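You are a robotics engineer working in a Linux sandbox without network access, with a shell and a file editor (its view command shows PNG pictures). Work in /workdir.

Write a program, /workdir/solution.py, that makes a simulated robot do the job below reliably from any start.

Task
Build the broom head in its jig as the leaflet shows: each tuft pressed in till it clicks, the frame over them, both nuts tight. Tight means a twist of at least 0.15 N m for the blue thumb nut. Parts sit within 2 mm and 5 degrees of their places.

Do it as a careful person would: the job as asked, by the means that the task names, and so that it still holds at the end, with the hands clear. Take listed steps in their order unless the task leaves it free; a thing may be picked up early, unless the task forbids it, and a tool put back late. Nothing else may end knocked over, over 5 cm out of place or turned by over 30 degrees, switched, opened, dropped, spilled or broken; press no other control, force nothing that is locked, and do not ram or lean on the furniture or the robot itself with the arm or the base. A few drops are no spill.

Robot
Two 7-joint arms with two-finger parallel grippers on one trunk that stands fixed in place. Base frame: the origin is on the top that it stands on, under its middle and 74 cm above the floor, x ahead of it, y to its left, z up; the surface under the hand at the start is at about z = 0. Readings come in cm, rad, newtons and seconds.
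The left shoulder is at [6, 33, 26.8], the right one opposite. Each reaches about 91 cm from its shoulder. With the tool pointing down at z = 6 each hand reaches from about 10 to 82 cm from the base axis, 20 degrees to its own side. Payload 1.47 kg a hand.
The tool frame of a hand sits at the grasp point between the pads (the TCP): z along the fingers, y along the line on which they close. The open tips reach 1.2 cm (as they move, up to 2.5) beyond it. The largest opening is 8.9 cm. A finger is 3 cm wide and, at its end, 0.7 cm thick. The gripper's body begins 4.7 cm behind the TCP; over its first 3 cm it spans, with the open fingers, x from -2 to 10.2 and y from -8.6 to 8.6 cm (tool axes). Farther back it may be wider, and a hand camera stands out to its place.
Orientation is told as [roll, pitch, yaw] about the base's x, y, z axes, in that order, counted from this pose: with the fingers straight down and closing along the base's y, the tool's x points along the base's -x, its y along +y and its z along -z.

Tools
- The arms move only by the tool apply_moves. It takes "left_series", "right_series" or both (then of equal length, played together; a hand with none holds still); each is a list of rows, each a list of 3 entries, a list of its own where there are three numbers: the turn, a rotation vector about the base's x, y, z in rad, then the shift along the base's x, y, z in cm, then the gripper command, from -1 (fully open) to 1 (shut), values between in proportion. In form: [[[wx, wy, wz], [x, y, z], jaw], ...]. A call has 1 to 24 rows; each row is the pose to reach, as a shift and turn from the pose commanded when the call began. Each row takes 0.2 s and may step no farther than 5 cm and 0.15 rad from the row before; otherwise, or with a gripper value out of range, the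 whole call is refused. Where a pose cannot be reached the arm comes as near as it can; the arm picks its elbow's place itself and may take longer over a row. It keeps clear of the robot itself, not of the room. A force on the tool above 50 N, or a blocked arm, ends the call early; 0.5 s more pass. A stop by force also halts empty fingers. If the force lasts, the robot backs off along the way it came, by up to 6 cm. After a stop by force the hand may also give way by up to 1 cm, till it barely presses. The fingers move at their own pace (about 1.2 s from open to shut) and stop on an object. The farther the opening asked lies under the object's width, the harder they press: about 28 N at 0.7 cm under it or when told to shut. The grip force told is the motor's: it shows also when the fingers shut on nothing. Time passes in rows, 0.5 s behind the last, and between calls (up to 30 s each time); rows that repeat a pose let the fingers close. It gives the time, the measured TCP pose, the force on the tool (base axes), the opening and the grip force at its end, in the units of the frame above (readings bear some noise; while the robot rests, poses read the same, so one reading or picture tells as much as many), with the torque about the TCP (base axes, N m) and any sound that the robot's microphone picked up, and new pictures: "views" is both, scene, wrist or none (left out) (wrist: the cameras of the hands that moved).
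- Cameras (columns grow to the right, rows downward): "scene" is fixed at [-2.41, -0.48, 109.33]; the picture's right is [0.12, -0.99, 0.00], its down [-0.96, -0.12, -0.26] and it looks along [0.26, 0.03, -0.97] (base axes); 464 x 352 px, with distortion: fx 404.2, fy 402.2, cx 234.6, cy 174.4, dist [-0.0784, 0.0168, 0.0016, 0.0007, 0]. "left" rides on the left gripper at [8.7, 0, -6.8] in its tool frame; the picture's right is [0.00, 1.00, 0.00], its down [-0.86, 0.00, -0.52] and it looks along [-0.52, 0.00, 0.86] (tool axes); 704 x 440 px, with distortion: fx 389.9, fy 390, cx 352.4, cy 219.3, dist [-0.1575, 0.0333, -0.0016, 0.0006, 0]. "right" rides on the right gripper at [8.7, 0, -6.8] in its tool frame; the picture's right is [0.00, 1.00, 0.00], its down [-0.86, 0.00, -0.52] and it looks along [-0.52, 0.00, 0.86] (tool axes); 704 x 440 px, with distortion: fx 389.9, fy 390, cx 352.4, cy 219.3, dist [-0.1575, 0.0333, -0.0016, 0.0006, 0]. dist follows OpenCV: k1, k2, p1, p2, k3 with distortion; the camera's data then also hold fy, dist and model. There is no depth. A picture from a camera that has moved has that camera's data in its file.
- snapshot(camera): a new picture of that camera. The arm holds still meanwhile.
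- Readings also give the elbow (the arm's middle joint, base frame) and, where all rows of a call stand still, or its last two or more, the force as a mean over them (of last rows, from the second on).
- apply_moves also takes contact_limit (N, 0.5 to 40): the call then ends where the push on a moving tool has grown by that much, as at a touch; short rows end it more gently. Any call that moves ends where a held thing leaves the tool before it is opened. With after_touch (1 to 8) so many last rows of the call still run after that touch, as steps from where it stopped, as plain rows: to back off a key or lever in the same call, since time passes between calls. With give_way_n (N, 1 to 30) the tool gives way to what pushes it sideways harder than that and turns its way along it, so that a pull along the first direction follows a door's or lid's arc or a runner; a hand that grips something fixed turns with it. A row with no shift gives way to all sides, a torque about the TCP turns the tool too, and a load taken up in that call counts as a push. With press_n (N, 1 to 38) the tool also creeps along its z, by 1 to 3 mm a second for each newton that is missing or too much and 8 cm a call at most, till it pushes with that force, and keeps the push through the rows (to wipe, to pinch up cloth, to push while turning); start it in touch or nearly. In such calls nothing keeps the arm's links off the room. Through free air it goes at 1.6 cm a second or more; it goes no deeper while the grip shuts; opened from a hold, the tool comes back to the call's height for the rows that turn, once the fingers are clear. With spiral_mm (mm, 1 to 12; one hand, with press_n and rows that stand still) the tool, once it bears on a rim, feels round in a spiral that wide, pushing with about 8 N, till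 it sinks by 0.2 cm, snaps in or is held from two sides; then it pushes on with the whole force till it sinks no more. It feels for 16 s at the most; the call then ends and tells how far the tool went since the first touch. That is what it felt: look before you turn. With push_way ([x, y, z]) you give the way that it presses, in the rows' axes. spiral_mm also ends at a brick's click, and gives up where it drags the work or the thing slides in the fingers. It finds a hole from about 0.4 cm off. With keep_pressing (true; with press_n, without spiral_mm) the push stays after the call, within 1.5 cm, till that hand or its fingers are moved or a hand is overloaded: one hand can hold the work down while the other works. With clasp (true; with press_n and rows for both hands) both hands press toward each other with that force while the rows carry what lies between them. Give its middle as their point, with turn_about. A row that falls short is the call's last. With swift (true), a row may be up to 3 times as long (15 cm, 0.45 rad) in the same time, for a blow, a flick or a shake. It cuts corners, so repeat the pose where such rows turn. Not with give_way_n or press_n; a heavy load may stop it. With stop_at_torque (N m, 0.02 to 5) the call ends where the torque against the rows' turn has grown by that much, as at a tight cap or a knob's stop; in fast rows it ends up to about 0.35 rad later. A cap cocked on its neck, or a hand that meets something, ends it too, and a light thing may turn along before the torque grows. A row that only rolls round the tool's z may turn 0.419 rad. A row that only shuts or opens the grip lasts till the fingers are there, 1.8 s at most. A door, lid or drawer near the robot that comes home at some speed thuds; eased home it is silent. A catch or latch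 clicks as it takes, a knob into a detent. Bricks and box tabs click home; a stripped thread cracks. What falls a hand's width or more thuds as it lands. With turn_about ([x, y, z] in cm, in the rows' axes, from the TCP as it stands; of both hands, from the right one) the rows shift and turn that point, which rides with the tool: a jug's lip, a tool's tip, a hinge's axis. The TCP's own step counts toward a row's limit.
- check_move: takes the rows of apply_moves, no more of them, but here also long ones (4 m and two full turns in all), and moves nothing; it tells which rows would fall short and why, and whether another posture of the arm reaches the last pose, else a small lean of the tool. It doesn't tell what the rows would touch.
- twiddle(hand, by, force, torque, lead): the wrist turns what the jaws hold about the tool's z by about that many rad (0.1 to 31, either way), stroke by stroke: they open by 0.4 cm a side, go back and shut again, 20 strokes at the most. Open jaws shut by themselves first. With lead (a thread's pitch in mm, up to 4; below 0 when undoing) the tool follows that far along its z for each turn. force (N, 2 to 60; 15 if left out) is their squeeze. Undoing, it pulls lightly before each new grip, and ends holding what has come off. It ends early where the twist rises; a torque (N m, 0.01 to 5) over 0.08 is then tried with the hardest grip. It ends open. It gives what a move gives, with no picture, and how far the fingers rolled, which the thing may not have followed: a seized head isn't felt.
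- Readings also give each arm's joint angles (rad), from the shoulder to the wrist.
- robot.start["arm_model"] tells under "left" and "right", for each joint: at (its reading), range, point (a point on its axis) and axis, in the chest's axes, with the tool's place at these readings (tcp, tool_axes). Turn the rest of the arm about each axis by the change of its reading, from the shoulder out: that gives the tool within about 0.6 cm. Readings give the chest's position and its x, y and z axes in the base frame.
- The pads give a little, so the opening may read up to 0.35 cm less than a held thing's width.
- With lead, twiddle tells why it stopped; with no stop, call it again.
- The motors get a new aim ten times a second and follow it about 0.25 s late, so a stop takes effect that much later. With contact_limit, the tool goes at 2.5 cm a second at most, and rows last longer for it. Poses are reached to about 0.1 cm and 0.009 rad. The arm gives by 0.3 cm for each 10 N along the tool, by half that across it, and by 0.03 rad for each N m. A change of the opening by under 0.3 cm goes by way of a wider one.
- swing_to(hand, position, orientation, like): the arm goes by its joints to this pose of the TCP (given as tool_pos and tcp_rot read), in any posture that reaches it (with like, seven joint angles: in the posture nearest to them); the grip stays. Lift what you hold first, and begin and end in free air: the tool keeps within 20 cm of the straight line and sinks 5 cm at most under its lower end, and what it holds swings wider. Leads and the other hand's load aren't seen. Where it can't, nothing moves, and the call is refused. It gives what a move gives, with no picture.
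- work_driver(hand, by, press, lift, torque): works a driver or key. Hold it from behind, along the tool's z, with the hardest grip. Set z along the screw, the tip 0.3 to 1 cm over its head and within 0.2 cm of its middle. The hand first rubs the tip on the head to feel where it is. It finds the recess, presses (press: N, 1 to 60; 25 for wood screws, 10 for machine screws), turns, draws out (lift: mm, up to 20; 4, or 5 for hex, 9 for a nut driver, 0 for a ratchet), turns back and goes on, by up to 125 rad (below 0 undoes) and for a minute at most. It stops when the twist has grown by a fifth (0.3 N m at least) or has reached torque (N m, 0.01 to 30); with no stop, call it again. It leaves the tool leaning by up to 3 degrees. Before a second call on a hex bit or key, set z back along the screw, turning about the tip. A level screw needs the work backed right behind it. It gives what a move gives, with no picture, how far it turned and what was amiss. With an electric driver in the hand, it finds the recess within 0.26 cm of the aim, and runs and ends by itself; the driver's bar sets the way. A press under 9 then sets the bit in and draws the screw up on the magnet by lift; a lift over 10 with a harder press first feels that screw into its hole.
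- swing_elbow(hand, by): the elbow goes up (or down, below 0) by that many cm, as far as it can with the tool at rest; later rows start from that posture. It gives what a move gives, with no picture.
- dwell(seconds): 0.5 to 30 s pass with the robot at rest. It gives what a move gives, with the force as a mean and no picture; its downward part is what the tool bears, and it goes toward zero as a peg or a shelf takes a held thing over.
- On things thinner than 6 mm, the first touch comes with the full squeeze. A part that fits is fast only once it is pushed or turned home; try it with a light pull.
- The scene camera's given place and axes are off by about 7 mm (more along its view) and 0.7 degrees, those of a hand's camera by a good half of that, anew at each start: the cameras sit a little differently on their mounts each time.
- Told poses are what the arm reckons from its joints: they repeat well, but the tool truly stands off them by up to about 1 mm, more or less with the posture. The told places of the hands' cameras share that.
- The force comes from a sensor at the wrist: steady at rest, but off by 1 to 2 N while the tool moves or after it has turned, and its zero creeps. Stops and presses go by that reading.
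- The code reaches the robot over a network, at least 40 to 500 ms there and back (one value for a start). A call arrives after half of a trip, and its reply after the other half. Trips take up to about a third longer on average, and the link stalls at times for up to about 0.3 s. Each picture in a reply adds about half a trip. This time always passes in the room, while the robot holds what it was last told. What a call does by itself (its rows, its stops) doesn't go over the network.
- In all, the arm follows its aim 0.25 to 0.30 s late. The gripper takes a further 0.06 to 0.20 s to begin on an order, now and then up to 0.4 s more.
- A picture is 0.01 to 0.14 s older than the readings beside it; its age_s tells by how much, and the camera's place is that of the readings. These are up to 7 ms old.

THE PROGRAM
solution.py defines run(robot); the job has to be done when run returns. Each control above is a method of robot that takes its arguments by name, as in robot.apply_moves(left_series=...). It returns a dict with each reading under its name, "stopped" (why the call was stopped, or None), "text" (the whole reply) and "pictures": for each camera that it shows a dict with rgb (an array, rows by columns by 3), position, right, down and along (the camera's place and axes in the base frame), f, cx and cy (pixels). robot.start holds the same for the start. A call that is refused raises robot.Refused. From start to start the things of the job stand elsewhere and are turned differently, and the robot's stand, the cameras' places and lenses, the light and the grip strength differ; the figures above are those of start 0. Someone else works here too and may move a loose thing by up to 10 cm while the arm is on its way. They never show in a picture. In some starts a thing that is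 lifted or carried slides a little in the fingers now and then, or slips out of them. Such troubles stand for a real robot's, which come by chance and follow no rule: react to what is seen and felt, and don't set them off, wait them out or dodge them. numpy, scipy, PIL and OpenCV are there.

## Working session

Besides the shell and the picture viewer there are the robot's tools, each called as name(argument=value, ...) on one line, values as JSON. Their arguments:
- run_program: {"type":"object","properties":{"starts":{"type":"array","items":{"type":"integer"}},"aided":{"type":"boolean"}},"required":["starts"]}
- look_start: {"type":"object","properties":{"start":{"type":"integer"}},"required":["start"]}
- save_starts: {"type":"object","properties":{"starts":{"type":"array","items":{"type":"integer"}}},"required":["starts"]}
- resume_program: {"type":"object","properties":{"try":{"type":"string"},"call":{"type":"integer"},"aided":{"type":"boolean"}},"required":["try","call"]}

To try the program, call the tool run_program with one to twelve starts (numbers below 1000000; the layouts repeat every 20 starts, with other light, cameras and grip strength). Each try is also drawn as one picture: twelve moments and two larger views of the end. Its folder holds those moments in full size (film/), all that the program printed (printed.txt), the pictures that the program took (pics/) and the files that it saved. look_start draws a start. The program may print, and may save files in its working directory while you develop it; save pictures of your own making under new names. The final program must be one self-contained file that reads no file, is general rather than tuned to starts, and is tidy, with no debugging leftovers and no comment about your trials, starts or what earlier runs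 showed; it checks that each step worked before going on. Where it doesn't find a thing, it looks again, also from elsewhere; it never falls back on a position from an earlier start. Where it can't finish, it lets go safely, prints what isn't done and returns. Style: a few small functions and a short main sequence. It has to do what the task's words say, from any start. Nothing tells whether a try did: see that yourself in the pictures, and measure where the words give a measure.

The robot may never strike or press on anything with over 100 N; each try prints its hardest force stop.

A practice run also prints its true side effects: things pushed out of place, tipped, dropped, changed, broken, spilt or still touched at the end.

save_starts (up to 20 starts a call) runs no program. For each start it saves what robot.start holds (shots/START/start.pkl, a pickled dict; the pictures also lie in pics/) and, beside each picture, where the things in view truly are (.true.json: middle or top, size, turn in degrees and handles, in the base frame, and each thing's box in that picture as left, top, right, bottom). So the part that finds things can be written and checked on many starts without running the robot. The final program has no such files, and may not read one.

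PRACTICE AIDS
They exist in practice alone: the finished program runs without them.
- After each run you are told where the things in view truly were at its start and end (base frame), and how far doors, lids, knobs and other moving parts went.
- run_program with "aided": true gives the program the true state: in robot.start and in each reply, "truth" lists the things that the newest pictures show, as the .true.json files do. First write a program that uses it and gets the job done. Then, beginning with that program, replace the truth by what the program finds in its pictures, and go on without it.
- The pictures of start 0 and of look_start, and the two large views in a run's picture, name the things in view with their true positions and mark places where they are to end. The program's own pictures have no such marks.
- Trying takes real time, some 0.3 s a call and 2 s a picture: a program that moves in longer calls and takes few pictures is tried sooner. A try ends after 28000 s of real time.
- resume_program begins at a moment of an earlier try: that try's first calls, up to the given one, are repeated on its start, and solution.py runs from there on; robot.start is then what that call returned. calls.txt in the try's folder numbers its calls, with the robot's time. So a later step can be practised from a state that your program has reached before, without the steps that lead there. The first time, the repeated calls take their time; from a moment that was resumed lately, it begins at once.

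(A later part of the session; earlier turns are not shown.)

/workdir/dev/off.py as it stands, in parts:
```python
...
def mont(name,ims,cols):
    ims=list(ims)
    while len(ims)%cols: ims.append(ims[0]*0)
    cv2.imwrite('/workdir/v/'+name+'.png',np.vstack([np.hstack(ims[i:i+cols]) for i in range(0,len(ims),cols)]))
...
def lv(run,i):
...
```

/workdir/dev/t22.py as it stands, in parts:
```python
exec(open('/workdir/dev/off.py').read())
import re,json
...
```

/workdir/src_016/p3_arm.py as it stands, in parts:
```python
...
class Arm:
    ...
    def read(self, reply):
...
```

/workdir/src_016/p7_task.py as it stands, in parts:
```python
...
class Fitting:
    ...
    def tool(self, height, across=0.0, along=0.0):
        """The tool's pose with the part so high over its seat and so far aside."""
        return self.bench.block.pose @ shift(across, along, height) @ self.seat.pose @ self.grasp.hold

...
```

run_program(starts=[80,92,93,82,81,85,87,94,95,96,97,99], aided=true)

```text
start 80: the program ran to its end; ended at 1277 s after 817 calls; force stops 0; side effects: none; picture: runs/016_start80/film.png
truly, at the start (base frame, cm): white clamp frame middle [30.0, 5.0, 3.4], turned -90.0 degrees; black bristle tuft middle [35.4, 35.3, 5.2], turned 90.0 degrees; black bristle tuft middle [33.7, 48.1, 4.3], turned 87.0 degrees; black bristle tuft middle [47.2, 26.4, 5.2], turned -54.0 degrees; black bristle tuft middle [48.4, 31.8, 5.2], turned 124.0 degrees; yellow bristle tuft middle [52.8, -24.7, 4.3], turned 98.0 degrees; yellow bristle tuft middle [19.1, -28.9, 4.3], turned 97.0 degrees; yellow bristle tuft middle [33.6, -38.0, 4.3], turned -116.0 degrees; yellow bristle tuft middle [23.3, -22.0, 4.3], turned -117.0 degrees; blue thumb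 nut middle [43.6, 22.9, 1.2], turned -178.0 degrees; blue thumb nut middle [50.7, -17.7, 1.0], turned -61.0 degrees; red broom block middle [39.5, 5.0, 6.7], turned -90.0 degrees; broom jig middle [35.5, 5.0, 3.4], turned -90.0 degrees; yellow tuft board middle [37.5, -25.5, 1.0], turned -90.0 degrees; broom head leaflet middle [62.3, 12.6, 13.3], turned -90.0 degrees; black tuft board middle [38.9, 34.3, 1.0], turned -91.0 degrees
truly, at the end (base frame, cm): white clamp frame middle [39.6, 4.9, 8.9], turned -90.0 degrees; black bristle tuft middle [35.4, 35.3, 5.2], turned 90.0 degrees; black bristle tuft middle [33.7, 48.1, 4.3], turned 87.0 degrees; black bristle tuft middle [47.2, 26.4, 5.2], turned -54.0 degrees; black bristle tuft middle [48.4, 31.8, 5.2], turned 124.0 degrees; yellow bristle tuft middle [52.8, -24.7, 4.3], turned 98.0 degrees; yellow bristle tuft middle [19.1, -28.9, 4.3], turned 97.0 degrees; yellow bristle tuft middle [33.6, -38.0, 4.3], turned -116.0 degrees; yellow bristle tuft middle [23.3, -22.0, 4.3], turned -117.0 degrees; blue thumb nut middle [43.6, 22.9, 1.2], turned -178.0 degrees; blue thumb nut middle [39.6, 19.2, 10.5], turned 158.0 degrees; orange t-shirt middle [41.1, 67.9, 3.5], its own corners (two of the hem, then the upper outer ends) [[38.3, 64.5, 0.6], [39.4, 70.3, 0.5], [37.9, 76.5, 0.5], [44.8, 63.1, 0.5]], the middle of its top edge [42.7, 73.5, 2.6], 20% lying open; blue washing tub middle [40.0, 68.0, 3.5], turned -90.0 degrees; dish cloth middle [11.6, 69.4, 0.0], its own corners [[-1.1, 82.4, 0.1], [-1.6, 57.5, 0.1], [23.7, 56.8, 0.1], [24.1, 81.7, 0.1]], 100% lying open; yellow tuft board middle [37.5, -25.5, 1.0], turned -90.0 degrees; black tuft board middle [38.9, 34.3, 1.0], turned -91.0 degrees
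Trouble with a thumb nut: none is in sight and in reach
Trouble with a thumb nut: none is in sight and in reach
Trouble with a thumb nut: none is in sight and in reach
Trouble with a thumb nut: none is in sight and in reach
Trouble with a thumb nut: none is in sight and in reach
Trouble with a thumb nut: none is in sight and in reach
Trouble with a thumb nut: none is in sight and in reach
Trouble with a thumb nut: none is in sight and in reach
Not fitted: thumb nut

start 92: the program ran to its end; ended at 1891 s after 1184 calls; force stops 0; side effects: none; picture: runs/016_start92/film.png
truly, at the start (base frame, cm): white clamp frame middle [30.0, 5.0, 3.4], turned -90.0 degrees; black bristle tuft middle [27.4, 42.0, 5.2], turned 159.0 degrees; black bristle tuft middle [44.3, 43.3, 5.2], turned -120.0 degrees; black bristle tuft middle [31.6, 25.5, 4.3], turned 118.0 degrees; black bristle tuft middle [52.9, 31.2, 4.3], turned 114.0 degrees; yellow bristle tuft middle [49.4, 5.7, 4.3], turned -173.0 degrees; yellow bristle tuft middle [48.1, -22.4, 5.2], turned 130.0 degrees; yellow bristle tuft middle [29.0, -33.5, 5.2], turned 131.0 degrees; yellow bristle tuft middle [37.8, -40.4, 4.3], turned -115.0 degrees; blue thumb nut middle [42.5, 24.2, 1.2], turned -167.0 degrees; blue thumb nut middle [23.6, -21.5, 1.0], turned -169.0 degrees; red broom block middle [39.5, 5.0, 6.7], turned -90.0 degrees; yellow tuft board middle [38.9, -25.9, 1.0], turned -93.0 degrees; broom jig middle [35.5, 5.0, 3.4], turned -90.0 degrees; broom head leaflet middle [63.5, 6.1, 13.3], turned -86.0 degrees; black tuft board middle [37.5, 35.5, 1.0], turned -90.0 degrees
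truly, at the end (base frame, cm): white clamp frame middle [39.7, 5.0, 8.9], turned -90.0 degrees; black bristle tuft middle [27.4, 42.0, 5.2], turned 159.0 degrees; black bristle tuft middle [44.3, 43.3, 5.2], turned -120.0 degrees; black bristle tuft middle [31.6, 25.5, 4.3], turned 118.0 degrees; black bristle tuft middle [52.9, 31.2, 4.3], turned 114.0 degrees; yellow bristle tuft middle [49.4, 5.7, 4.3], turned -173.0 degrees; yellow bristle tuft middle [48.1, -22.4, 5.2], turned 130.0 degrees; yellow bristle tuft middle [29.0, -33.5, 5.2], turned 131.0 degrees; yellow bristle tuft middle [37.8, -40.4, 4.3], turned -115.0 degrees; blue thumb nut middle [39.6, -9.2, 10.5], turned -145.0 degrees; blue thumb nut middle [39.7, 19.2, 10.5], turned -173.0 degrees; orange t-shirt middle [41.1, 67.9, 3.5], its own corners (two of the hem, then the upper outer ends) [[38.3, 64.5, 0.6], [39.4, 70.3, 0.5], [37.9, 76.5, 0.5], [44.8, 63.1, 0.5]], the middle of its top edge [42.7, 73.5, 2.6], 20% lying open; blue washing tub middle [40.0, 68.0, 3.5], turned -90.0 degrees; dish cloth middle [11.6, 69.4, 0.0], its own corners [[-1.1, 82.4, 0.1], [-1.6, 57.5, 0.1], [23.7, 56.8, 0.1], [24.1, 81.7, 0.1]], 100% lying open; black tuft board middle [37.5, 35.5, 1.0], turned -90.0 degrees; yellow tuft board middle [38.9, -25.9, 1.0], turned -93.0 degrees
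Trouble with a thumb nut: it is no longer where it was
Trouble with a thumb nut: it slid down the stud and its thread does not take, so it has to be turned over
The broom head is built.

start 93: the program ran to its end; ended at 1886 s after 1045 calls; force stops 0; side effects: none; picture: runs/016_start93/film.png
truly, at the start (base frame, cm): white clamp frame middle [25.0, -10.0, 3.4], turned -90.0 degrees; black bristle tuft middle [47.5, 17.1, 1.2], turned 160.0 degrees; black bristle tuft middle [33.6, 34.1, 2.7], turned 139.0 degrees; black bristle tuft middle [40.7, 29.2, 5.2], turned 123.0 degrees; black bristle tuft middle [32.2, 13.7, 5.2], turned -2.0 degrees; yellow bristle tuft middle [24.8, -35.0, 5.2], turned -180.0 degrees; yellow bristle tuft middle [44.1, -15.6, 4.3], turned 145.0 degrees; yellow bristle tuft middle [44.0, -22.4, 4.3], turned -9.0 degrees; blue thumb nut middle [41.5, 10.0, 1.2], turned -162.0 degrees; blue thumb nut middle [35.1, -36.9, 1.9], turned 78.0 degrees; red broom block middle [34.5, -10.0, 6.7], turned -90.0 degrees; black tuft board middle [32.4, 21.7, 1.0], turned -95.0 degrees; broom head leaflet middle [58.9, -10.1, 13.3], turned -87.0 degrees; broom jig middle [30.5, -10.0, 3.4], turned -90.0 degrees; yellow tuft board middle [33.8, -39.5, 1.0], turned -91.0 degrees
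truly, at the end (base frame, cm): white clamp frame middle [34.3, -10.0, 8.9], turned -90.0 degrees; black bristle tuft middle [47.5, 17.1, 1.2], turned 160.0 degrees; black bristle tuft middle [32.4, 34.5, 1.4], turned -90.0 degrees; black bristle tuft middle [35.3, 34.0, 1.6], turned -179.0 degrees; black bristle tuft middle [31.9, 13.7, 5.2], turned -3.0 degrees; yellow bristle tuft middle [17.5, -43.1, 4.3], turned -125.0 degrees; yellow bristle tuft middle [24.8, -35.0, 5.2], turned -180.0 degrees; yellow bristle tuft middle [44.1, -15.6, 4.3], turned 145.0 degrees; yellow bristle tuft middle [44.0, -22.4, 4.3], turned -9.0 degrees; blue thumb nut middle [34.3, -24.2, 10.5], turned 102.0 degrees; blue thumb nut middle [34.5, 4.2, 10.5], turned 59.0 degrees; orange t-shirt middle [36.1, 53.1, 3.5], its own corners (two of the hem, then the upper outer ends) [[33.3, 49.8, 0.6], [34.4, 55.6, 0.5], [32.9, 61.8, 0.5], [39.7, 48.3, 0.5]], the middle of its top edge [37.7, 58.7, 2.6], 20% lying open; blue washing tub middle [35.0, 53.4, 3.5], turned -90.0 degrees; yellow tuft board middle [33.8, -39.5, 1.0], turned -91.0 degrees; black tuft board middle [32.2, 21.7, 1.0], turned -96.0 degrees
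Trouble with a thumb nut: it slid down the stud and its thread does not take, so it has to be turned over
Trouble with a thumb nut: the left hand was stopped in row 5 (left hand): the force on the tool changed by as much as was asked; the commanded pose now lies on the row's line, as far along as the tool got
Trouble with a thumb nut: the left hand was stopped in row 7 (left hand): the force on the tool changed by as much as was asked; the commanded pose now lies on the row's line, as far along as the tool got
Trouble with a thumb nut: the left hand was stopped in row 9 (left hand): the force on the tool changed by as much as was asked; the commanded pose now lies on the row's line, as far along as the tool got
The broom head is built.

start 82: the program ran to its end; ended at 2708 s after 1549 calls; force stops 0; side effects: none; picture: runs/016_start82/film.png
truly, at the start (base frame, cm): white clamp frame middle [30.0, -5.0, 3.4], turned -90.0 degrees; black bristle tuft middle [22.7, 17.5, 4.3], turned 72.0 degrees; black bristle tuft middle [38.9, 17.7, 5.2], turned -86.0 degrees; black bristle tuft middle [51.7, 34.4, 4.3], turned 140.0 degrees; black bristle tuft middle [33.5, 31.0, 5.2], turned -95.0 degrees; yellow bristle tuft middle [46.5, -33.9, 5.2], turned -108.0 degrees; yellow bristle tuft middle [33.4, -32.1, 5.2], turned 2.0 degrees; yellow bristle tuft middle [28.5, -41.7, 5.2], turned -90.0 degrees; yellow bristle tuft middle [23.1, -32.2, 4.3], turned 58.0 degrees; blue thumb nut middle [21.5, 25.1, 1.0], turned -76.0 degrees; blue thumb nut middle [47.8, -39.0, 1.9], turned -90.0 degrees; red broom block middle [39.5, -5.0, 6.7], turned -90.0 degrees; broom jig middle [35.5, -5.0, 3.4], turned -90.0 degrees; yellow tuft board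 middle [37.5, -35.5, 1.0], turned -90.0 degrees; black tuft board middle [37.5, 25.5, 1.0], turned -90.0 degrees; broom head leaflet middle [61.5, -10.8, 13.3], turned -88.0 degrees
truly, at the end (base frame, cm): white clamp frame middle [39.7, -4.9, 8.9], turned -90.0 degrees; black bristle tuft middle [22.7, 17.5, 4.3], turned 72.0 degrees; black bristle tuft middle [38.9, 17.7, 5.2], turned -86.0 degrees; black bristle tuft middle [51.7, 34.4, 4.3], turned 140.0 degrees; black bristle tuft middle [33.5, 31.0, 5.2], turned -95.0 degrees; yellow bristle tuft middle [46.5, -33.9, 5.2], turned -108.0 degrees; yellow bristle tuft middle [33.4, -32.1, 5.2], turned 2.0 degrees; yellow bristle tuft middle [28.5, -41.7, 5.2], turned -90.0 degrees; yellow bristle tuft middle [23.1, -32.2, 4.3], turned 58.0 degrees; blue thumb nut middle [39.5, -19.1, 10.5], turned 133.0 degrees; blue thumb nut middle [39.8, 9.3, 10.5], turned -39.0 degrees; orange t-shirt middle [41.1, 57.9, 3.5], its own corners (two of the hem, then the upper outer ends) [[38.3, 54.5, 0.6], [39.4, 60.3, 0.5], [37.9, 66.5, 0.5], [44.8, 53.1, 0.5]], the middle of its top edge [42.7, 63.5, 2.6], 20% lying open; blue washing tub middle [40.0, 58.0, 3.5], turned -90.0 degrees; dish cloth middle [11.6, 59.4, 0.0], its own corners [[-1.2, 72.4, 0.1], [-1.6, 47.5, 0.1], [23.7, 46.8, 0.1], [24.1, 71.7, 0.1]], 100% lying open; yellow tuft board middle [37.5, -35.5, 1.0], turned -90.0 degrees; black tuft board middle [37.5, 25.5, 1.0], turned -90.0 degrees
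Trouble with a thumb nut: it slid down the stud and its thread does not take, so it has to be turned over
Trouble with a thumb nut: it slid down the stud and its thread does not take, so it has to be turned over
The broom head is built.

start 81: the program ran to its end; ended at 1644 s after 1159 calls; force stops 0; side effects: none; picture: runs/016_start81/film.png
truly, at the start (base frame, cm): white clamp frame middle [30.0, 5.0, 3.4], turned -90.0 degrees; black bristle tuft middle [33.8, 37.9, 5.2], turned 23.0 degrees; black bristle tuft middle [21.6, 24.8, 4.3], turned 124.0 degrees; black bristle tuft middle [43.5, 48.3, 4.3], turned 126.0 degrees; black bristle tuft middle [21.7, 40.7, 4.3], turned -100.0 degrees; yellow bristle tuft middle [52.2, -18.9, 4.3], turned -137.0 degrees; yellow bristle tuft middle [29.1, -39.1, 4.3], turned -105.0 degrees; yellow bristle tuft middle [52.7, -27.8, 4.3], turned 55.0 degrees; yellow bristle tuft middle [43.9, -26.5, 5.2], turned -80.0 degrees; blue thumb nut middle [43.3, 28.1, 1.9], turned 134.0 degrees; blue thumb nut middle [21.7, -1.4, 1.0], turned -158.0 degrees; red broom block middle [39.5, 5.0, 6.7], turned -90.0 degrees; broom jig middle [35.5, 5.0, 3.4], turned -90.0 degrees; broom head leaflet middle [62.6, 10.3, 13.3], turned -96.0 degrees; black tuft board middle [37.5, 35.5, 1.0], turned -90.0 degrees; yellow tuft board middle [37.5, -25.5, 1.0], turned -90.0 degrees
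truly, at the end (base frame, cm): white clamp frame middle [39.4, 5.0, 8.9], turned -90.0 degrees; black bristle tuft middle [39.4, -4.0, 11.2], turned -90.0 degrees; black bristle tuft middle [39.5, 11.6, 11.2], turned -90.0 degrees; black bristle tuft middle [39.4, -1.4, 11.2], turned -90.0 degrees; black bristle tuft middle [39.5, 14.2, 11.2], turned -90.0 degrees; yellow bristle tuft middle [39.4, 1.2, 11.2], turned -90.0 degrees; yellow bristle tuft middle [39.5, 9.0, 11.2], turned -90.0 degrees; yellow bristle tuft middle [39.5, 6.4, 11.2], turned 90.0 degrees; yellow bristle tuft middle [39.5, 3.8, 11.2], turned 90.0 degrees; blue thumb nut middle [39.4, -9.1, 10.5], turned -177.0 degrees; blue thumb nut middle [39.5, 19.3, 10.5], turned -9.0 degrees; orange t-shirt middle [41.1, 67.9, 3.5], its own corners (two of the hem, then the upper outer ends) [[38.3, 64.5, 0.6], [39.4, 70.3, 0.5], [37.9, 76.5, 0.5], [44.8, 63.1, 0.5]], the middle of its top edge [42.7, 73.5, 2.6], 20% lying open; blue washing tub middle [40.0, 68.0, 3.5], turned -90.0 degrees; black tuft board middle [37.5, 35.5, 1.0], turned -90.0 degrees; yellow tuft board middle [37.5, -25.5, 1.0], turned -90.0 degrees
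The broom head is built.

start 85: the program ran to its end; ended at 1751 s after 1168 calls; force stops 0; side effects: none; picture: runs/016_start85/film.png
truly, at the start (base frame, cm): white clamp frame middle [30.0, -5.0, 3.4], turned -90.0 degrees; black bristle tuft middle [51.4, 16.8, 4.3], turned -175.0 degrees; black bristle tuft middle [34.8, 25.3, 5.2], turned -49.0 degrees; black bristle tuft middle [15.1, 16.9, 4.3], turned 171.0 degrees; black bristle tuft middle [24.9, 18.2, 4.3], turned -62.0 degrees; yellow bristle tuft middle [51.0, -19.3, 4.3], turned -15.0 degrees; yellow bristle tuft middle [40.5, -24.7, 5.2], turned -99.0 degrees; yellow bristle tuft middle [22.0, -44.7, 1.2], turned 32.0 degrees; yellow bristle tuft middle [19.9, -11.5, 4.3], turned 41.0 degrees; blue thumb nut middle [27.6, 31.0, 1.9], turned 106.0 degrees; blue thumb nut middle [32.7, -27.5, 1.9], turned 155.0 degrees; red broom block middle [39.5, -5.0, 6.7], turned -90.0 degrees; broom jig middle [35.5, -5.0, 3.4], turned -90.0 degrees; broom head leaflet middle [64.6, -5.5, 13.3], turned -90.0 degrees; black tuft board middle [37.7, 26.9, 1.0], turned -92.0 degrees; yellow tuft board middle [37.6, -32.5, 1.0], turned -88.0 degrees
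truly, at the end (base frame, cm): white clamp frame middle [39.4, -5.1, 8.9], turned -91.0 degrees; black bristle tuft middle [39.4, -14.1, 11.2], turned -91.0 degrees; black bristle tuft middle [39.4, -11.5, 11.2], turned -91.0 degrees; black bristle tuft middle [39.5, 4.1, 11.2], turned -91.0 degrees; black bristle tuft middle [39.5, 1.5, 11.2], turned 89.0 degrees; yellow bristle tuft middle [39.4, -8.9, 11.2], turned 90.0 degrees; yellow bristle tuft middle [39.4, -6.3, 11.2], turned -91.0 degrees; yellow bristle tuft middle [39.5, -1.1, 11.2], turned -91.0 degrees; yellow bristle tuft middle [39.5, -3.7, 11.2], turned 88.0 degrees; blue thumb nut middle [39.3, -19.2, 10.5], turned -106.0 degrees; orange t-shirt middle [41.1, 57.9, 3.5], its own corners (two of the hem, then the upper outer ends) [[38.3, 54.5, 0.6], [39.4, 60.3, 0.5], [37.9, 66.5, 0.5], [44.8, 53.1, 0.5]], the middle of its top edge [42.7, 63.5, 2.6], 20% lying open; blue washing tub middle [40.0, 58.0, 3.5], turned -90.0 degrees; dish cloth middle [11.6, 59.4, 0.0], its own corners [[-1.1, 72.4, 0.1], [-1.6, 47.5, 0.1], [23.7, 46.8, 0.1], [24.1, 71.7, 0.1]], 100% lying open; black tuft board middle [37.7, 26.9, 1.0], turned -92.0 degrees; yellow tuft board middle [37.6, -32.5, 1.0], turned -88.0 degrees
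The broom head is built.

start 87: the program ran to its end; ended at 1643 s after 1178 calls; force stops 0; side effects: none; picture: runs/016_start87/film.png
truly, at the start (base frame, cm): white clamp frame middle [30.0, 15.0, 3.4], turned -90.0 degrees; black bristle tuft middle [21.4, 34.2, 4.3], turned -54.0 degrees; black bristle tuft middle [29.1, 42.1, 5.2], turned -28.0 degrees; black bristle tuft middle [50.5, 44.8, 4.3], turned 87.0 degrees; black bristle tuft middle [44.5, 56.2, 4.3], turned -67.0 degrees; yellow bristle tuft middle [23.0, -7.2, 4.3], turned 65.0 degrees; yellow bristle tuft middle [43.9, -16.1, 5.2], turned -109.0 degrees; yellow bristle tuft middle [37.6, -30.3, 4.3], turned -114.0 degrees; yellow bristle tuft middle [33.9, -22.3, 5.2], turned -38.0 degrees; blue thumb nut middle [21.9, 50.8, 1.0], turned 28.0 degrees; blue thumb nut middle [35.1, -5.0, 1.0], turned -89.0 degrees; red broom block middle [39.5, 15.0, 6.7], turned -90.0 degrees; yellow tuft board middle [37.5, -15.5, 1.0], turned -90.0 degrees; broom jig middle [35.5, 15.0, 3.4], turned -90.0 degrees; black tuft board middle [37.5, 45.5, 1.0], turned -90.0 degrees; broom head leaflet middle [64.6, 14.5, 13.3], turned -91.0 degrees
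truly, at the end (base frame, cm): white clamp frame middle [39.5, 14.9, 8.9], turned -90.0 degrees; black bristle tuft middle [39.5, 24.0, 11.2], turned 89.0 degrees; black bristle tuft middle [39.5, 21.5, 11.2], turned 90.0 degrees; black bristle tuft middle [39.5, 5.9, 11.2], turned 90.0 degrees; black bristle tuft middle [39.5, 8.5, 11.2], turned 90.0 degrees; yellow bristle tuft middle [39.5, 16.3, 11.2], turned 89.0 degrees; yellow bristle tuft middle [39.5, 13.7, 11.2], turned -90.0 degrees; yellow bristle tuft middle [39.5, 11.1, 11.2], turned 90.0 degrees; yellow bristle tuft middle [39.5, 18.9, 11.2], turned 90.0 degrees; blue thumb nut middle [39.6, 29.1, 10.5], turned 169.0 degrees; blue thumb nut middle [39.5, 0.8, 10.5], turned 147.0 degrees; black tuft board middle [37.5, 45.5, 1.0], turned -90.0 degrees; orange t-shirt middle [41.1, 77.9, 3.5], its own corners (two of the hem, then the upper outer ends) [[38.3, 74.5, 0.6], [39.4, 80.3, 0.5], [37.9, 86.5, 0.5], [44.8, 73.1, 0.5]], the middle of its top edge [42.6, 83.5, 2.6], 20% lying open; blue washing tub middle [40.0, 78.0, 3.5], turned -90.0 degrees; yellow tuft board middle [37.5, -15.5, 1.0], turned -90.0 degrees; dish cloth middle [11.6, 79.4, 0.0], its own corners [[-1.2, 92.4, 0.1], [-1.6, 67.5, 0.1], [23.6, 66.8, 0.1], [24.1, 91.7, 0.1]], 100% lying open
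Trouble with a thumb nut: the fingers missed it
The broom head is built.

start 94: the program ran to its end; ended at 2772 s after 2062 calls; force stops 0; side effects: none; picture: runs/016_start94/film.png
truly, at the start (base frame, cm): white clamp frame middle [24.9, 14.9, 3.4], turned -89.0 degrees; black bristle tuft middle [29.8, 33.1, 2.5], turned 158.0 degrees; black bristle tuft middle [29.8, 58.0, 4.3], turned 70.0 degrees; black bristle tuft middle [17.1, 36.5, 4.3], turned -42.0 degrees; black bristle tuft middle [27.0, 53.5, 5.2], turned -93.0 degrees; yellow bristle tuft middle [12.1, -13.5, 4.3], turned -119.0 degrees; yellow bristle tuft middle [10.6, -4.1, 4.3], turned 67.0 degrees; yellow bristle tuft middle [20.7, -11.5, 4.3], turned -174.0 degrees; yellow bristle tuft middle [10.9, 14.8, 4.3], turned 124.0 degrees; blue thumb nut middle [42.8, 46.3, 1.9], turned 176.0 degrees; blue thumb nut middle [41.5, -29.7, 1.0], turned -14.0 degrees; red broom block middle [34.5, 15.0, 6.7], turned -90.0 degrees; black tuft board middle [32.5, 45.5, 1.0], turned -90.0 degrees; broom jig middle [30.5, 15.0, 3.4], turned -90.0 degrees; yellow tuft board middle [34.9, -14.2, 1.0], turned -89.0 degrees
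truly, at the end (base frame, cm): white clamp frame middle [34.5, 14.9, 8.9], turned -90.0 degrees; black bristle tuft middle [34.5, 24.0, 11.2], turned -90.0 degrees; black bristle tuft middle [34.4, 8.4, 11.2], turned -91.0 degrees; black bristle tuft middle [34.5, 21.4, 11.2], turned 89.0 degrees; black bristle tuft middle [34.4, 5.8, 11.2], turned 89.0 degrees; yellow bristle tuft middle [34.5, 11.0, 11.2], turned 90.0 degrees; yellow bristle tuft middle [34.5, 18.8, 11.2], turned -90.0 degrees; yellow bristle tuft middle [34.5, 13.6, 11.2], turned 90.0 degrees; yellow bristle tuft middle [34.5, 16.2, 11.2], turned -90.0 degrees; blue thumb nut middle [34.6, 29.1, 10.5], turned -28.0 degrees; blue thumb nut middle [34.4, 0.7, 10.5], turned -128.0 degrees; black tuft board middle [32.5, 45.5, 1.0], turned -90.0 degrees; orange t-shirt middle [36.1, 77.9, 3.5], its own corners (two of the hem, then the upper outer ends) [[33.3, 74.5, 0.6], [34.4, 80.3, 0.5], [32.9, 86.5, 0.5], [39.8, 73.1, 0.5]], the middle of its top edge [37.6, 83.5, 2.6], 20% lying open; blue washing tub middle [35.0, 78.0, 3.5], turned -90.0 degrees; yellow tuft board middle [34.9, -14.2, 1.0], turned -89.0 degrees; dish cloth middle [6.6, 79.4, 0.0], its own corners [[-6.2, 92.4, 0.1], [-6.6, 67.5, 0.1], [18.6, 66.8, 0.1], [19.1, 91.7, 0.1]], 100% lying open
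The broom head is built.

start 95: the program ran to its end; ended at 1386 s after 930 calls; force stops 0; side effects: broom block tipped; broom block was pushed out of place; picture: runs/016_start95/film.png
truly, at the start (base frame, cm): white clamp frame middle [30.0, -5.0, 3.4], turned -90.0 degrees; black bristle tuft middle [39.5, 31.9, 5.2], turned -109.0 degrees; black bristle tuft middle [53.0, 23.6, 4.3], turned -147.0 degrees; black bristle tuft middle [39.7, 15.3, 4.3], turned -57.0 degrees; black bristle tuft middle [18.9, 13.1, 4.3], turned 67.0 degrees; yellow bristle tuft middle [35.6, -48.3, 4.3], turned -18.0 degrees; yellow bristle tuft middle [27.6, -27.6, 5.2], turned 27.0 degrees; yellow bristle tuft middle [49.5, -40.1, 4.3], turned -122.0 degrees; yellow bristle tuft middle [35.6, -29.2, 5.2], turned -167.0 degrees; blue thumb nut middle [23.9, 19.4, 1.0], turned -152.0 degrees; blue thumb nut middle [22.4, -29.6, 1.0], turned 142.0 degrees; red broom block middle [39.5, -5.0, 6.7], turned -90.0 degrees; broom jig middle [35.5, -5.0, 3.4], turned -90.0 degrees; black tuft board middle [37.5, 25.5, 1.0], turned -90.0 degrees; broom head leaflet middle [63.9, -8.0, 13.3], turned -93.0 degrees; yellow tuft board middle [37.5, -35.5, 1.0], turned -90.0 degrees
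truly, at the end (base frame, cm): white clamp frame middle [29.9, -5.0, 3.4], turned -90.0 degrees; black bristle tuft middle [39.5, 31.9, 5.2], turned -109.0 degrees; black bristle tuft middle [53.0, 23.6, 4.3], turned -147.0 degrees; black bristle tuft middle [39.7, 15.3, 4.3], turned -57.0 degrees; black bristle tuft middle [18.9, 13.1, 4.3], turned 67.0 degrees; yellow bristle tuft middle [32.2, -6.3, 6.4], turned -90.0 degrees; yellow bristle tuft middle [52.3, 33.2, 1.2], turned -124.0 degrees; yellow bristle tuft middle [32.2, -3.7, 6.4], turned 90.0 degrees; yellow bristle tuft middle [32.2, -8.9, 6.4], turned 89.0 degrees; blue thumb nut middle [23.9, 19.4, 1.0], turned -152.0 degrees; blue thumb nut middle [22.4, -29.6, 1.0], turned 142.0 degrees; orange t-shirt middle [41.1, 57.9, 3.5], its own corners (two of the hem, then the upper outer ends) [[38.3, 54.5, 0.6], [39.4, 60.3, 0.5], [37.9, 66.5, 0.5], [44.8, 53.1, 0.5]], the middle of its top edge [42.7, 63.5, 2.6], 20% lying open; blue washing tub middle [40.0, 58.0, 3.5], turned -90.0 degrees; dish cloth middle [11.6, 59.4, 0.0], its own corners [[-1.2, 72.4, 0.1], [-1.6, 47.5, 0.1], [23.7, 46.8, 0.1], [24.1, 71.7, 0.1]], 100% lying open; yellow tuft board middle [37.5, -35.5, 1.0], turned -90.0 degrees; black tuft board middle [37.5, 25.5, 1.0], turned -90.0 degrees
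Trouble with a yellow tuft: the right hand did not get there. stopped (right hand): the held thing left the tool; the commanded pose is now the measured one
Trouble with a yellow tuft: the fingers missed it
Trouble with a yellow tuft: the broom head is not where it was
Trouble with a yellow tuft: the broom head is not where it was
Trouble with a yellow tuft: the broom head is not where it was
Trouble with a yellow tuft: the broom head is not where it was
Trouble with a yellow tuft: the broom head is not where it was
Trouble with a yellow tuft: the broom head is not where it was
Not fitted: yellow tuft, black tuft, black tuft, black tuft, black tuft, clamp frame, thumb nut, thumb nut

start 96: the program ran to its end; ended at 1847 s after 1183 calls; force stops 0; side effects: none; picture: runs/016_start96/film.png
truly, at the start (base frame, cm): white clamp frame middle [30.0, 5.0, 3.4], turned -90.0 degrees; black bristle tuft middle [20.6, 23.2, 4.3], turned 53.0 degrees; black bristle tuft middle [45.3, 24.9, 4.3], turned -113.0 degrees; black bristle tuft middle [22.3, 40.2, 4.3], turned 40.0 degrees; black bristle tuft middle [39.9, 46.3, 4.3], turned 111.0 degrees; yellow bristle tuft middle [22.4, -22.0, 4.3], turned -77.0 degrees; yellow bristle tuft middle [32.9, -19.9, 5.2], turned 9.0 degrees; yellow bristle tuft middle [51.3, -24.5, 4.3], turned -145.0 degrees; yellow bristle tuft middle [41.5, -15.3, 4.3], turned -47.0 degrees; blue thumb nut middle [21.6, 29.3, 1.0], turned -45.0 degrees; blue thumb nut middle [42.5, -37.7, 1.0], turned 9.0 degrees; red broom block middle [39.5, 5.0, 6.7], turned -90.0 degrees; broom jig middle [35.5, 5.0, 3.4], turned -90.0 degrees; broom head leaflet middle [61.0, 2.1, 13.3], turned -88.0 degrees; yellow tuft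 board middle [37.5, -25.5, 1.0], turned -90.0 degrees; black tuft board middle [37.5, 35.5, 1.0], turned -90.0 degrees
truly, at the end (base frame, cm): white clamp frame middle [39.5, 5.0, 8.9], turned -90.0 degrees; black bristle tuft middle [39.6, 14.1, 11.2], turned 90.0 degrees; black bristle tuft middle [39.5, -4.1, 11.2], turned 90.0 degrees; black bristle tuft middle [39.5, 11.5, 11.2], turned 90.0 degrees; black bristle tuft middle [39.5, -1.5, 11.2], turned -90.0 degrees; yellow bristle tuft middle [39.5, 8.9, 11.2], turned -90.0 degrees; yellow bristle tuft middle [39.5, 3.7, 11.2], turned 90.0 degrees; yellow bristle tuft middle [39.5, 6.3, 11.2], turned 90.0 degrees; yellow bristle tuft middle [39.5, 1.1, 11.2], turned -90.0 degrees; blue thumb nut middle [39.5, -9.2, 10.5], turned 80.0 degrees; blue thumb nut middle [39.6, 19.2, 10.5], turned 57.0 degrees; orange t-shirt middle [41.1, 67.9, 3.5], its own corners (two of the hem, then the upper outer ends) [[38.3, 64.5, 0.6], [39.4, 70.3, 0.5], [37.9, 76.5, 0.5], [44.8, 63.1, 0.5]], the middle of its top edge [42.7, 73.5, 2.6], 20% lying open; blue washing tub middle [40.0, 68.0, 3.5], turned -90.0 degrees; dish cloth middle [11.6, 69.4, 0.0], its own corners [[-1.2, 82.4, 0.1], [-1.6, 57.5, 0.1], [23.6, 56.8, 0.1], [24.1, 81.7, 0.1]], 100% lying open; black tuft board middle [37.5, 35.5, 1.0], turned -90.0 degrees; yellow tuft board middle [37.5, -25.5, 1.0], turned -90.0 degrees
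The broom head is built.

start 97: the program ran to its end; ended at 3160 s after 2183 calls; force stops 0; side effects: none; picture: runs/016_start97/film.png
truly, at the start (base frame, cm): white clamp frame middle [30.0, 15.0, 3.4], turned -90.0 degrees; black bristle tuft middle [23.5, 34.0, 1.6], turned -28.0 degrees; black bristle tuft middle [23.0, 54.7, 4.3], turned -19.0 degrees; black bristle tuft middle [51.1, 58.9, 4.3], turned 84.0 degrees; black bristle tuft middle [49.0, 23.4, 4.3], turned -79.0 degrees; yellow bristle tuft middle [21.6, -11.8, 4.3], turned -100.0 degrees; yellow bristle tuft middle [35.6, -28.8, 4.3], turned 41.0 degrees; yellow bristle tuft middle [50.2, -1.5, 4.3], turned 14.0 degrees; yellow bristle tuft middle [49.7, -26.2, 4.3], turned 28.0 degrees; blue thumb nut middle [37.0, 58.4, 1.0], turned -11.0 degrees; blue thumb nut middle [41.5, -30.2, 1.0], turned -111.0 degrees; red broom block middle [39.5, 15.0, 6.7], turned -90.0 degrees; broom jig middle [35.5, 15.0, 3.4], turned -90.0 degrees; broom head leaflet middle [63.9, 11.8, 13.3], turned -88.0 degrees; yellow tuft board middle [37.5, -15.5, 1.0], turned -90.0 degrees; black tuft board middle [38.7, 44.1, 1.0], turned -97.0 degrees
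truly, at the end (base frame, cm): white clamp frame middle [39.5, 14.9, 8.9], turned -90.0 degrees; black bristle tuft middle [39.5, 24.1, 11.2], turned 90.0 degrees; black bristle tuft middle [39.5, 8.5, 11.2], turned 90.0 degrees; black bristle tuft middle [39.4, 5.9, 11.2], turned 90.0 degrees; black bristle tuft middle [39.5, 21.5, 11.2], turned -90.0 degrees; yellow bristle tuft middle [39.5, 18.9, 11.2], turned -90.0 degrees; yellow bristle tuft middle [39.5, 16.3, 11.2], turned 90.0 degrees; yellow bristle tuft middle [39.5, 11.1, 11.2], turned 90.0 degrees; yellow bristle tuft middle [39.5, 13.7, 11.2], turned 90.0 degrees; blue thumb nut middle [39.6, 29.2, 10.5], turned 58.0 degrees; blue thumb nut middle [39.4, 0.8, 10.5], turned -180.0 degrees; black tuft board middle [38.7, 44.1, 1.0], turned -97.0 degrees; orange t-shirt middle [41.1, 77.9, 3.5], its own corners (two of the hem, then the upper outer ends) [[38.3, 74.5, 0.6], [39.4, 80.3, 0.5], [37.9, 86.5, 0.5], [44.8, 73.1, 0.5]], the middle of its top edge [42.6, 83.5, 2.6], 20% lying open; blue washing tub middle [40.0, 78.0, 3.5], turned -90.0 degrees; yellow tuft board middle [37.5, -15.5, 1.0], turned -90.0 degrees; dish cloth middle [11.6, 79.4, 0.0], its own corners [[-1.2, 92.4, 0.1], [-1.6, 67.5, 0.1], [23.6, 66.8, 0.1], [24.1, 91.7, 0.1]], 100% lying open
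Trouble with a black tuft: the fingers missed it
Trouble with a black tuft: the left arm refused a move: it found no way there; nothing moved
Trouble with a black tuft: the left arm refused a move: it found no way there; nothing moved
Trouble with a black tuft: the left hand was stopped in row 6 (left hand): the held thing left the tool; the commanded pose is now the measured one
Trouble with a thumb nut: the right hand did not get there. stopped (right hand): the held thing left the tool; the commanded pose is now the measured one
Trouble with a thumb nut: it slid down the stud and its thread does not take, so it has to be turned over
Trouble with a thumb nut: it slid down the stud and its thread does not take, so it has to be turned over
The broom head is built.

start 99: the program ran to its end; ended at 2209 s after 1836 calls; force stops 0; side effects: none; picture: runs/016_start99/film.png
truly, at the start (base frame, cm): white clamp frame middle [25.0, 0.0, 3.4], turned -90.0 degrees; black bristle tuft middle [17.2, 24.6, 4.3], turned 154.0 degrees; black bristle tuft middle [30.5, 20.9, 4.3], turned -19.0 degrees; black bristle tuft middle [41.1, 26.8, 5.2], turned 150.0 degrees; black bristle tuft middle [46.8, 28.0, 4.3], turned 115.0 degrees; yellow bristle tuft middle [17.7, -26.9, 4.3], turned -27.0 degrees; yellow bristle tuft middle [41.1, -32.8, 5.2], turned -108.0 degrees; yellow bristle tuft middle [47.7, -24.7, 4.3], turned 19.0 degrees; yellow bristle tuft middle [34.7, -31.4, 5.2], turned -28.0 degrees; blue thumb nut middle [39.5, 20.5, 1.0], turned -143.0 degrees; blue thumb nut middle [39.0, -19.7, 1.0], turned -129.0 degrees; red broom block middle [34.5, 0.0, 6.7], turned -90.0 degrees; broom head leaflet middle [59.3, 3.1, 13.3],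 turned -91.0 degrees; broom jig middle [30.5, 0.0, 3.4], turned -90.0 degrees; black tuft board middle [32.5, 30.5, 1.0], turned -90.0 degrees; yellow tuft board middle [32.5, -30.5, 1.0], turned -90.0 degrees
truly, at the end (base frame, cm): white clamp frame middle [34.6, -0.1, 8.9], turned -90.0 degrees; black bristle tuft middle [34.6, 9.1, 11.2], turned -90.0 degrees; black bristle tuft middle [34.6, 6.5, 11.2], turned 90.0 degrees; black bristle tuft middle [34.5, -6.5, 11.2], turned -90.0 degrees; black bristle tuft middle [34.5, -9.1, 11.2], turned -90.0 degrees; yellow bristle tuft middle [34.6, 3.9, 11.2], turned 89.0 degrees; yellow bristle tuft middle [34.6, -1.3, 11.2], turned 90.0 degrees; yellow bristle tuft middle [34.5, -3.9, 11.2], turned 90.0 degrees; yellow bristle tuft middle [34.6, 1.3, 11.2], turned 90.0 degrees; blue thumb nut middle [34.5, -14.2, 10.5], turned -67.0 degrees; blue thumb nut middle [34.7, 14.2, 10.5], turned -78.0 degrees; black tuft board middle [32.5, 30.5, 1.0], turned -90.0 degrees; yellow tuft board middle [32.5, -30.5, 1.0], turned -90.0 degrees
The broom head is built.
```

```bash
cd /workdir; grep -n "MOUNT 3" runs/016_start95/log.txt; awk '/MOUNT 3/{f=1} f' runs/016_start95/log.txt | grep -v "black tuft \[\|thumb nut \[\|frame \[" | sed 's/  */ /g' | cut -c1-220 | head -50
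```

```text
63: 249    404 MOUNT 3 yellow tuft [ 0.   3.9 11.2]
 249 404 MOUNT 3 yellow tuft [ 0. 3.9 11.2]
 249 404 take right yellow tuft [ 27.59 -27.6 5.2 ] tilt 0 tool 15 effort 1.9 room 1.8
 261 427 taken v43 [0.8] w 2.48 err [-0.14 -0.01 -0.02] tilt 0/0 dyaw -0
 261 427 set_down [ 44. -48.94 4.3 ]
 266 437 hold v44 0.46 0.63 2 d [ 0.11 -0.07 -0.6 ] [ 0. -0.1 0. ] err [0.16 0.14 0.15] tilt 1/0 dyaw -0
 270 445 . r None stopped in row 15 (right hand): the force on the tool changed by as much as was asked; the commanded pose now lies on the row's line, as far along as [43.9, -49.05, 7.82] [-0.2, 0.1, 0.7]
 270 445 touch (3.5, 3) z 6.34>4.46 xy [ 0.02 -0.04] F [-0.2 0.1 0.7] err [0.15 0.13 0.16] tilt 1/0 dyaw 0
 341 537 head 0.78 [-0.13 -0. ] -0.04 err [-0.07 0.06 -
 341 537 SURVEY v45-60 block [39.43 -4.94] err [-0.07 0.06 -6.7 ] tilt 0/0 dyaw -0 loose 8 mounted 3
 341 537 * yellow tuft [ 43.99 -49.01 4.3 ] err [-0.01 -0.01 0. ] tilt 0/0 dyaw -0
 341 537 take right yellow tuft [ 43.99 -49.01 4.3 ] tilt 0 tool 0 effort 1.1 room 1.8
 352 571 taken v61 [0.82] w 2.43 err [-0.02 -0.03 0.05] tilt 0/0 dyaw -0
 354 576 . r thud stopped (right hand): the held thing left the tool; the commanded pose is now the measured one [39.32, 1.61, 27.05] [-0.1, -0.2, 0.0]
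 354 576 TROUBLE v61 [0.82] <run_path>.Trouble: the right hand did not get there. stopped (right hand): the held thing left the tool; the commanded pose is now the measured one ['mount', 'press', 'feel_in', 'bring', 'tra
 419 659 head 0.81 [0. 0.01] -0.00 err [-0.07 0.07 -
 419 659 SURVEY v62-76 block [39.43 -4.93] err [-0.07 0.07 -6.7 ] tilt 0/0 dyaw -0 loose 8 mounted 3
 419 659 * yellow tuft [ 44.12 -10.93 2.84] err [-0.08 0.17 -0.06] tilt 86/85 dyaw 23
 419 659 take right yellow tuft [ 44.12 -10.93 2.84] tilt 85 tool 14 effort 16.7 room 1.8
 430 708 TROUBLE v77 [0.64] <run_path>.Trouble: the fingers missed it ['mount', 'fetch', 'take']
 501 801 head 0.78 [-0.03 -0.01] -0.09 err [-0.1 0.07 -
 501 801 SURVEY v78-93 block [39.4 -4.93] err [-0.1 0.07 -6.7 ] tilt 0/0 dyaw -0 loose 8 mounted 3
 501 801 * yellow tuft [ 44.1 -10.96 2.85] err [-0.2 0.04 -0.05] tilt 86/86 dyaw 24
 501 801 take left yellow tuft [ 44.1 -10.96 2.85] tilt 86 tool 19 effort 15.6 room 0.9
 514 854 taken v94 [0.71] w 2.21 err [-0.27 -0.01 0.1 ] tilt 86/85 dyaw 23
 514 854 set_down [52.52 33.2 1.79]
 519 863 hold v95 0.51 0.51 1 d [ 0.04 -0.21 0.04] [ 0. 0.2 -0.1] err [ 0.22 0.09 -0.14] tilt 86/86 dyaw 23
 523 871 . l None stopped in row 20 (left hand): the force on the tool changed by as much as was asked; the commanded pose now lies on the row's line, as far along as t [52.65, 32.98, 3.42] [0.0, 0.4, 0.6]
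 523 871 touch (3.5, 3) z 3.74>1.13 xy [ 0.03 -0.02] F [0. 0.4 0.6] err [ 0.21 0.15 -0.27] tilt 91/86 dyaw -8
 592 959 TROUBLE v111 [0.03] <run_path>.Trouble: the broom head is not where it was ['mount', 'fetch', 'survey', 'track_head']
 660 1045 TROUBLE v127 [0.05] <run_path>.Trouble: the broom head is not where it was ['mount', 'survey', 'track_head']
 724 1126 TROUBLE v142 [0.03] <run_path>.Trouble: the broom head is not where it was ['mount', 'survey', 'track_head']
 792 1211 TROUBLE v158 [0.06] <run_path>.Trouble: the broom head is not where it was ['mount', 'survey', 'track_head']
 860 1296 TROUBLE v174 [0.03] <run_path>.Trouble: the broom head is not where it was ['mount', 'survey', 'track_head']
 928 1382 TROUBLE v190 [0.05] <run_path>.Trouble: the broom head is not where it was ['mount', 'survey', 'track_head']
 928 1382 -> False err [7.21 2.67 4.8 ] tilt 137/0 dyaw -0 tw [0.01, 0.1]
```

View /workdir/runs/016_start95/film.png

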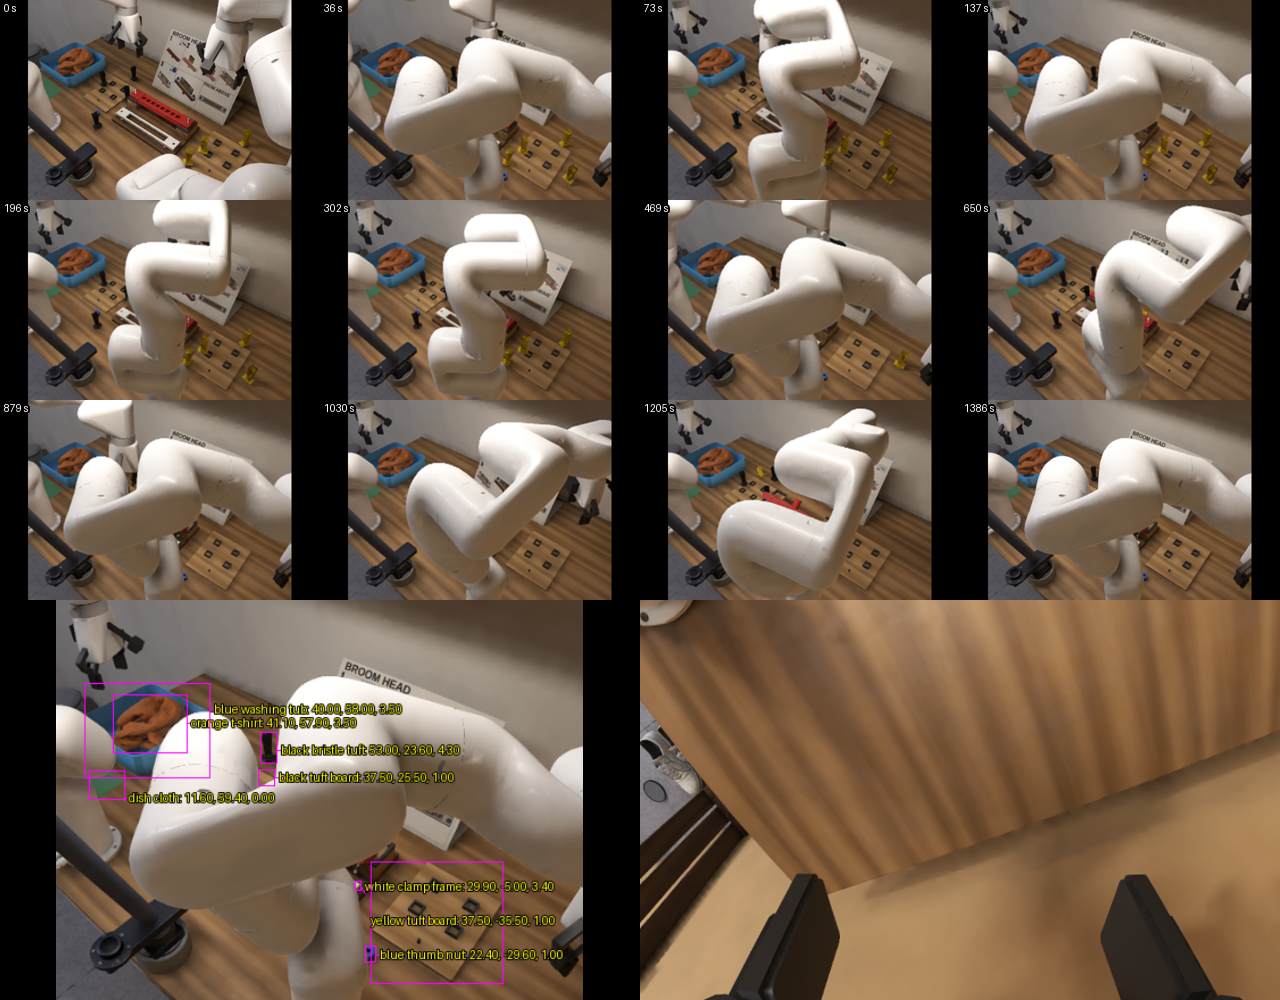

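```bash
cd /workdir; cat > dev/t29.py <<'E'
exec(open('/workdir/dev/off.py').read())
run=sys.argv[1]; ims=[]
for i in map(int,sys.argv[2:]):
    v=lv(run,i); im=np.ascontiguousarray(v.picture['rgb'][:,:,::-1]); cv2.putText(im,str(i),(5,25),0,.8,(0,255,0),2); ims.append(im)
    print(i,v.d['arm'],v.tool[:3,3],'z',v.tool[:3,2],'y',v.tool[:3,1],'w',v.d['width'],[(t['name'][:9],t['centre'],t.get('tilt')) for t in v.truth if 'block' in t['name']])
mont('m',ims,2)
E
python3 dev/t29.py 016_start95 77 94 78 79 96 97
```

```text
77 right [ 46.93 -10.63  11.14] z [-0.22 -0.11 -0.97] y [-0.52 -0.83  0.21] w 4.24 [('red broom', [39.5, -5.0, 6.7], 0)]
94 left [ 46.35 -10.53  10.69] z [-0.32 -0.03 -0.95] y [-0.52 -0.83  0.2 ] w 3.33 [('red broom', [39.5, -5.0, 6.7], 0)]
78 left [25.5  -4.89 28.  ] z [-0. -0. -1.] y [-0.  1. -0.] w 8.88 [('red broom', [39.5, -5.0, 6.7], 0)]
79 left [ 35.4  -10.87  28.02] z [ 0.   -0.01 -1.  ] y [-1. -0. -0.] w 8.88 [('red broom', [39.5, -5.0, 6.7], 0)]
96 left [27.3   0.02 27.98] z [-0.  0. -1.] y [-0.5   0.87  0.  ] w 8.88 [('red broom', [35.3, -5.0, 9.7], 137)]
97 left [37.38 -5.94 28.04] z [ 0.  0. -1.] y [-0.87 -0.5  -0.  ] w 8.88 [('red broom', [35.3, -5.0, 9.7], 137)]
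```

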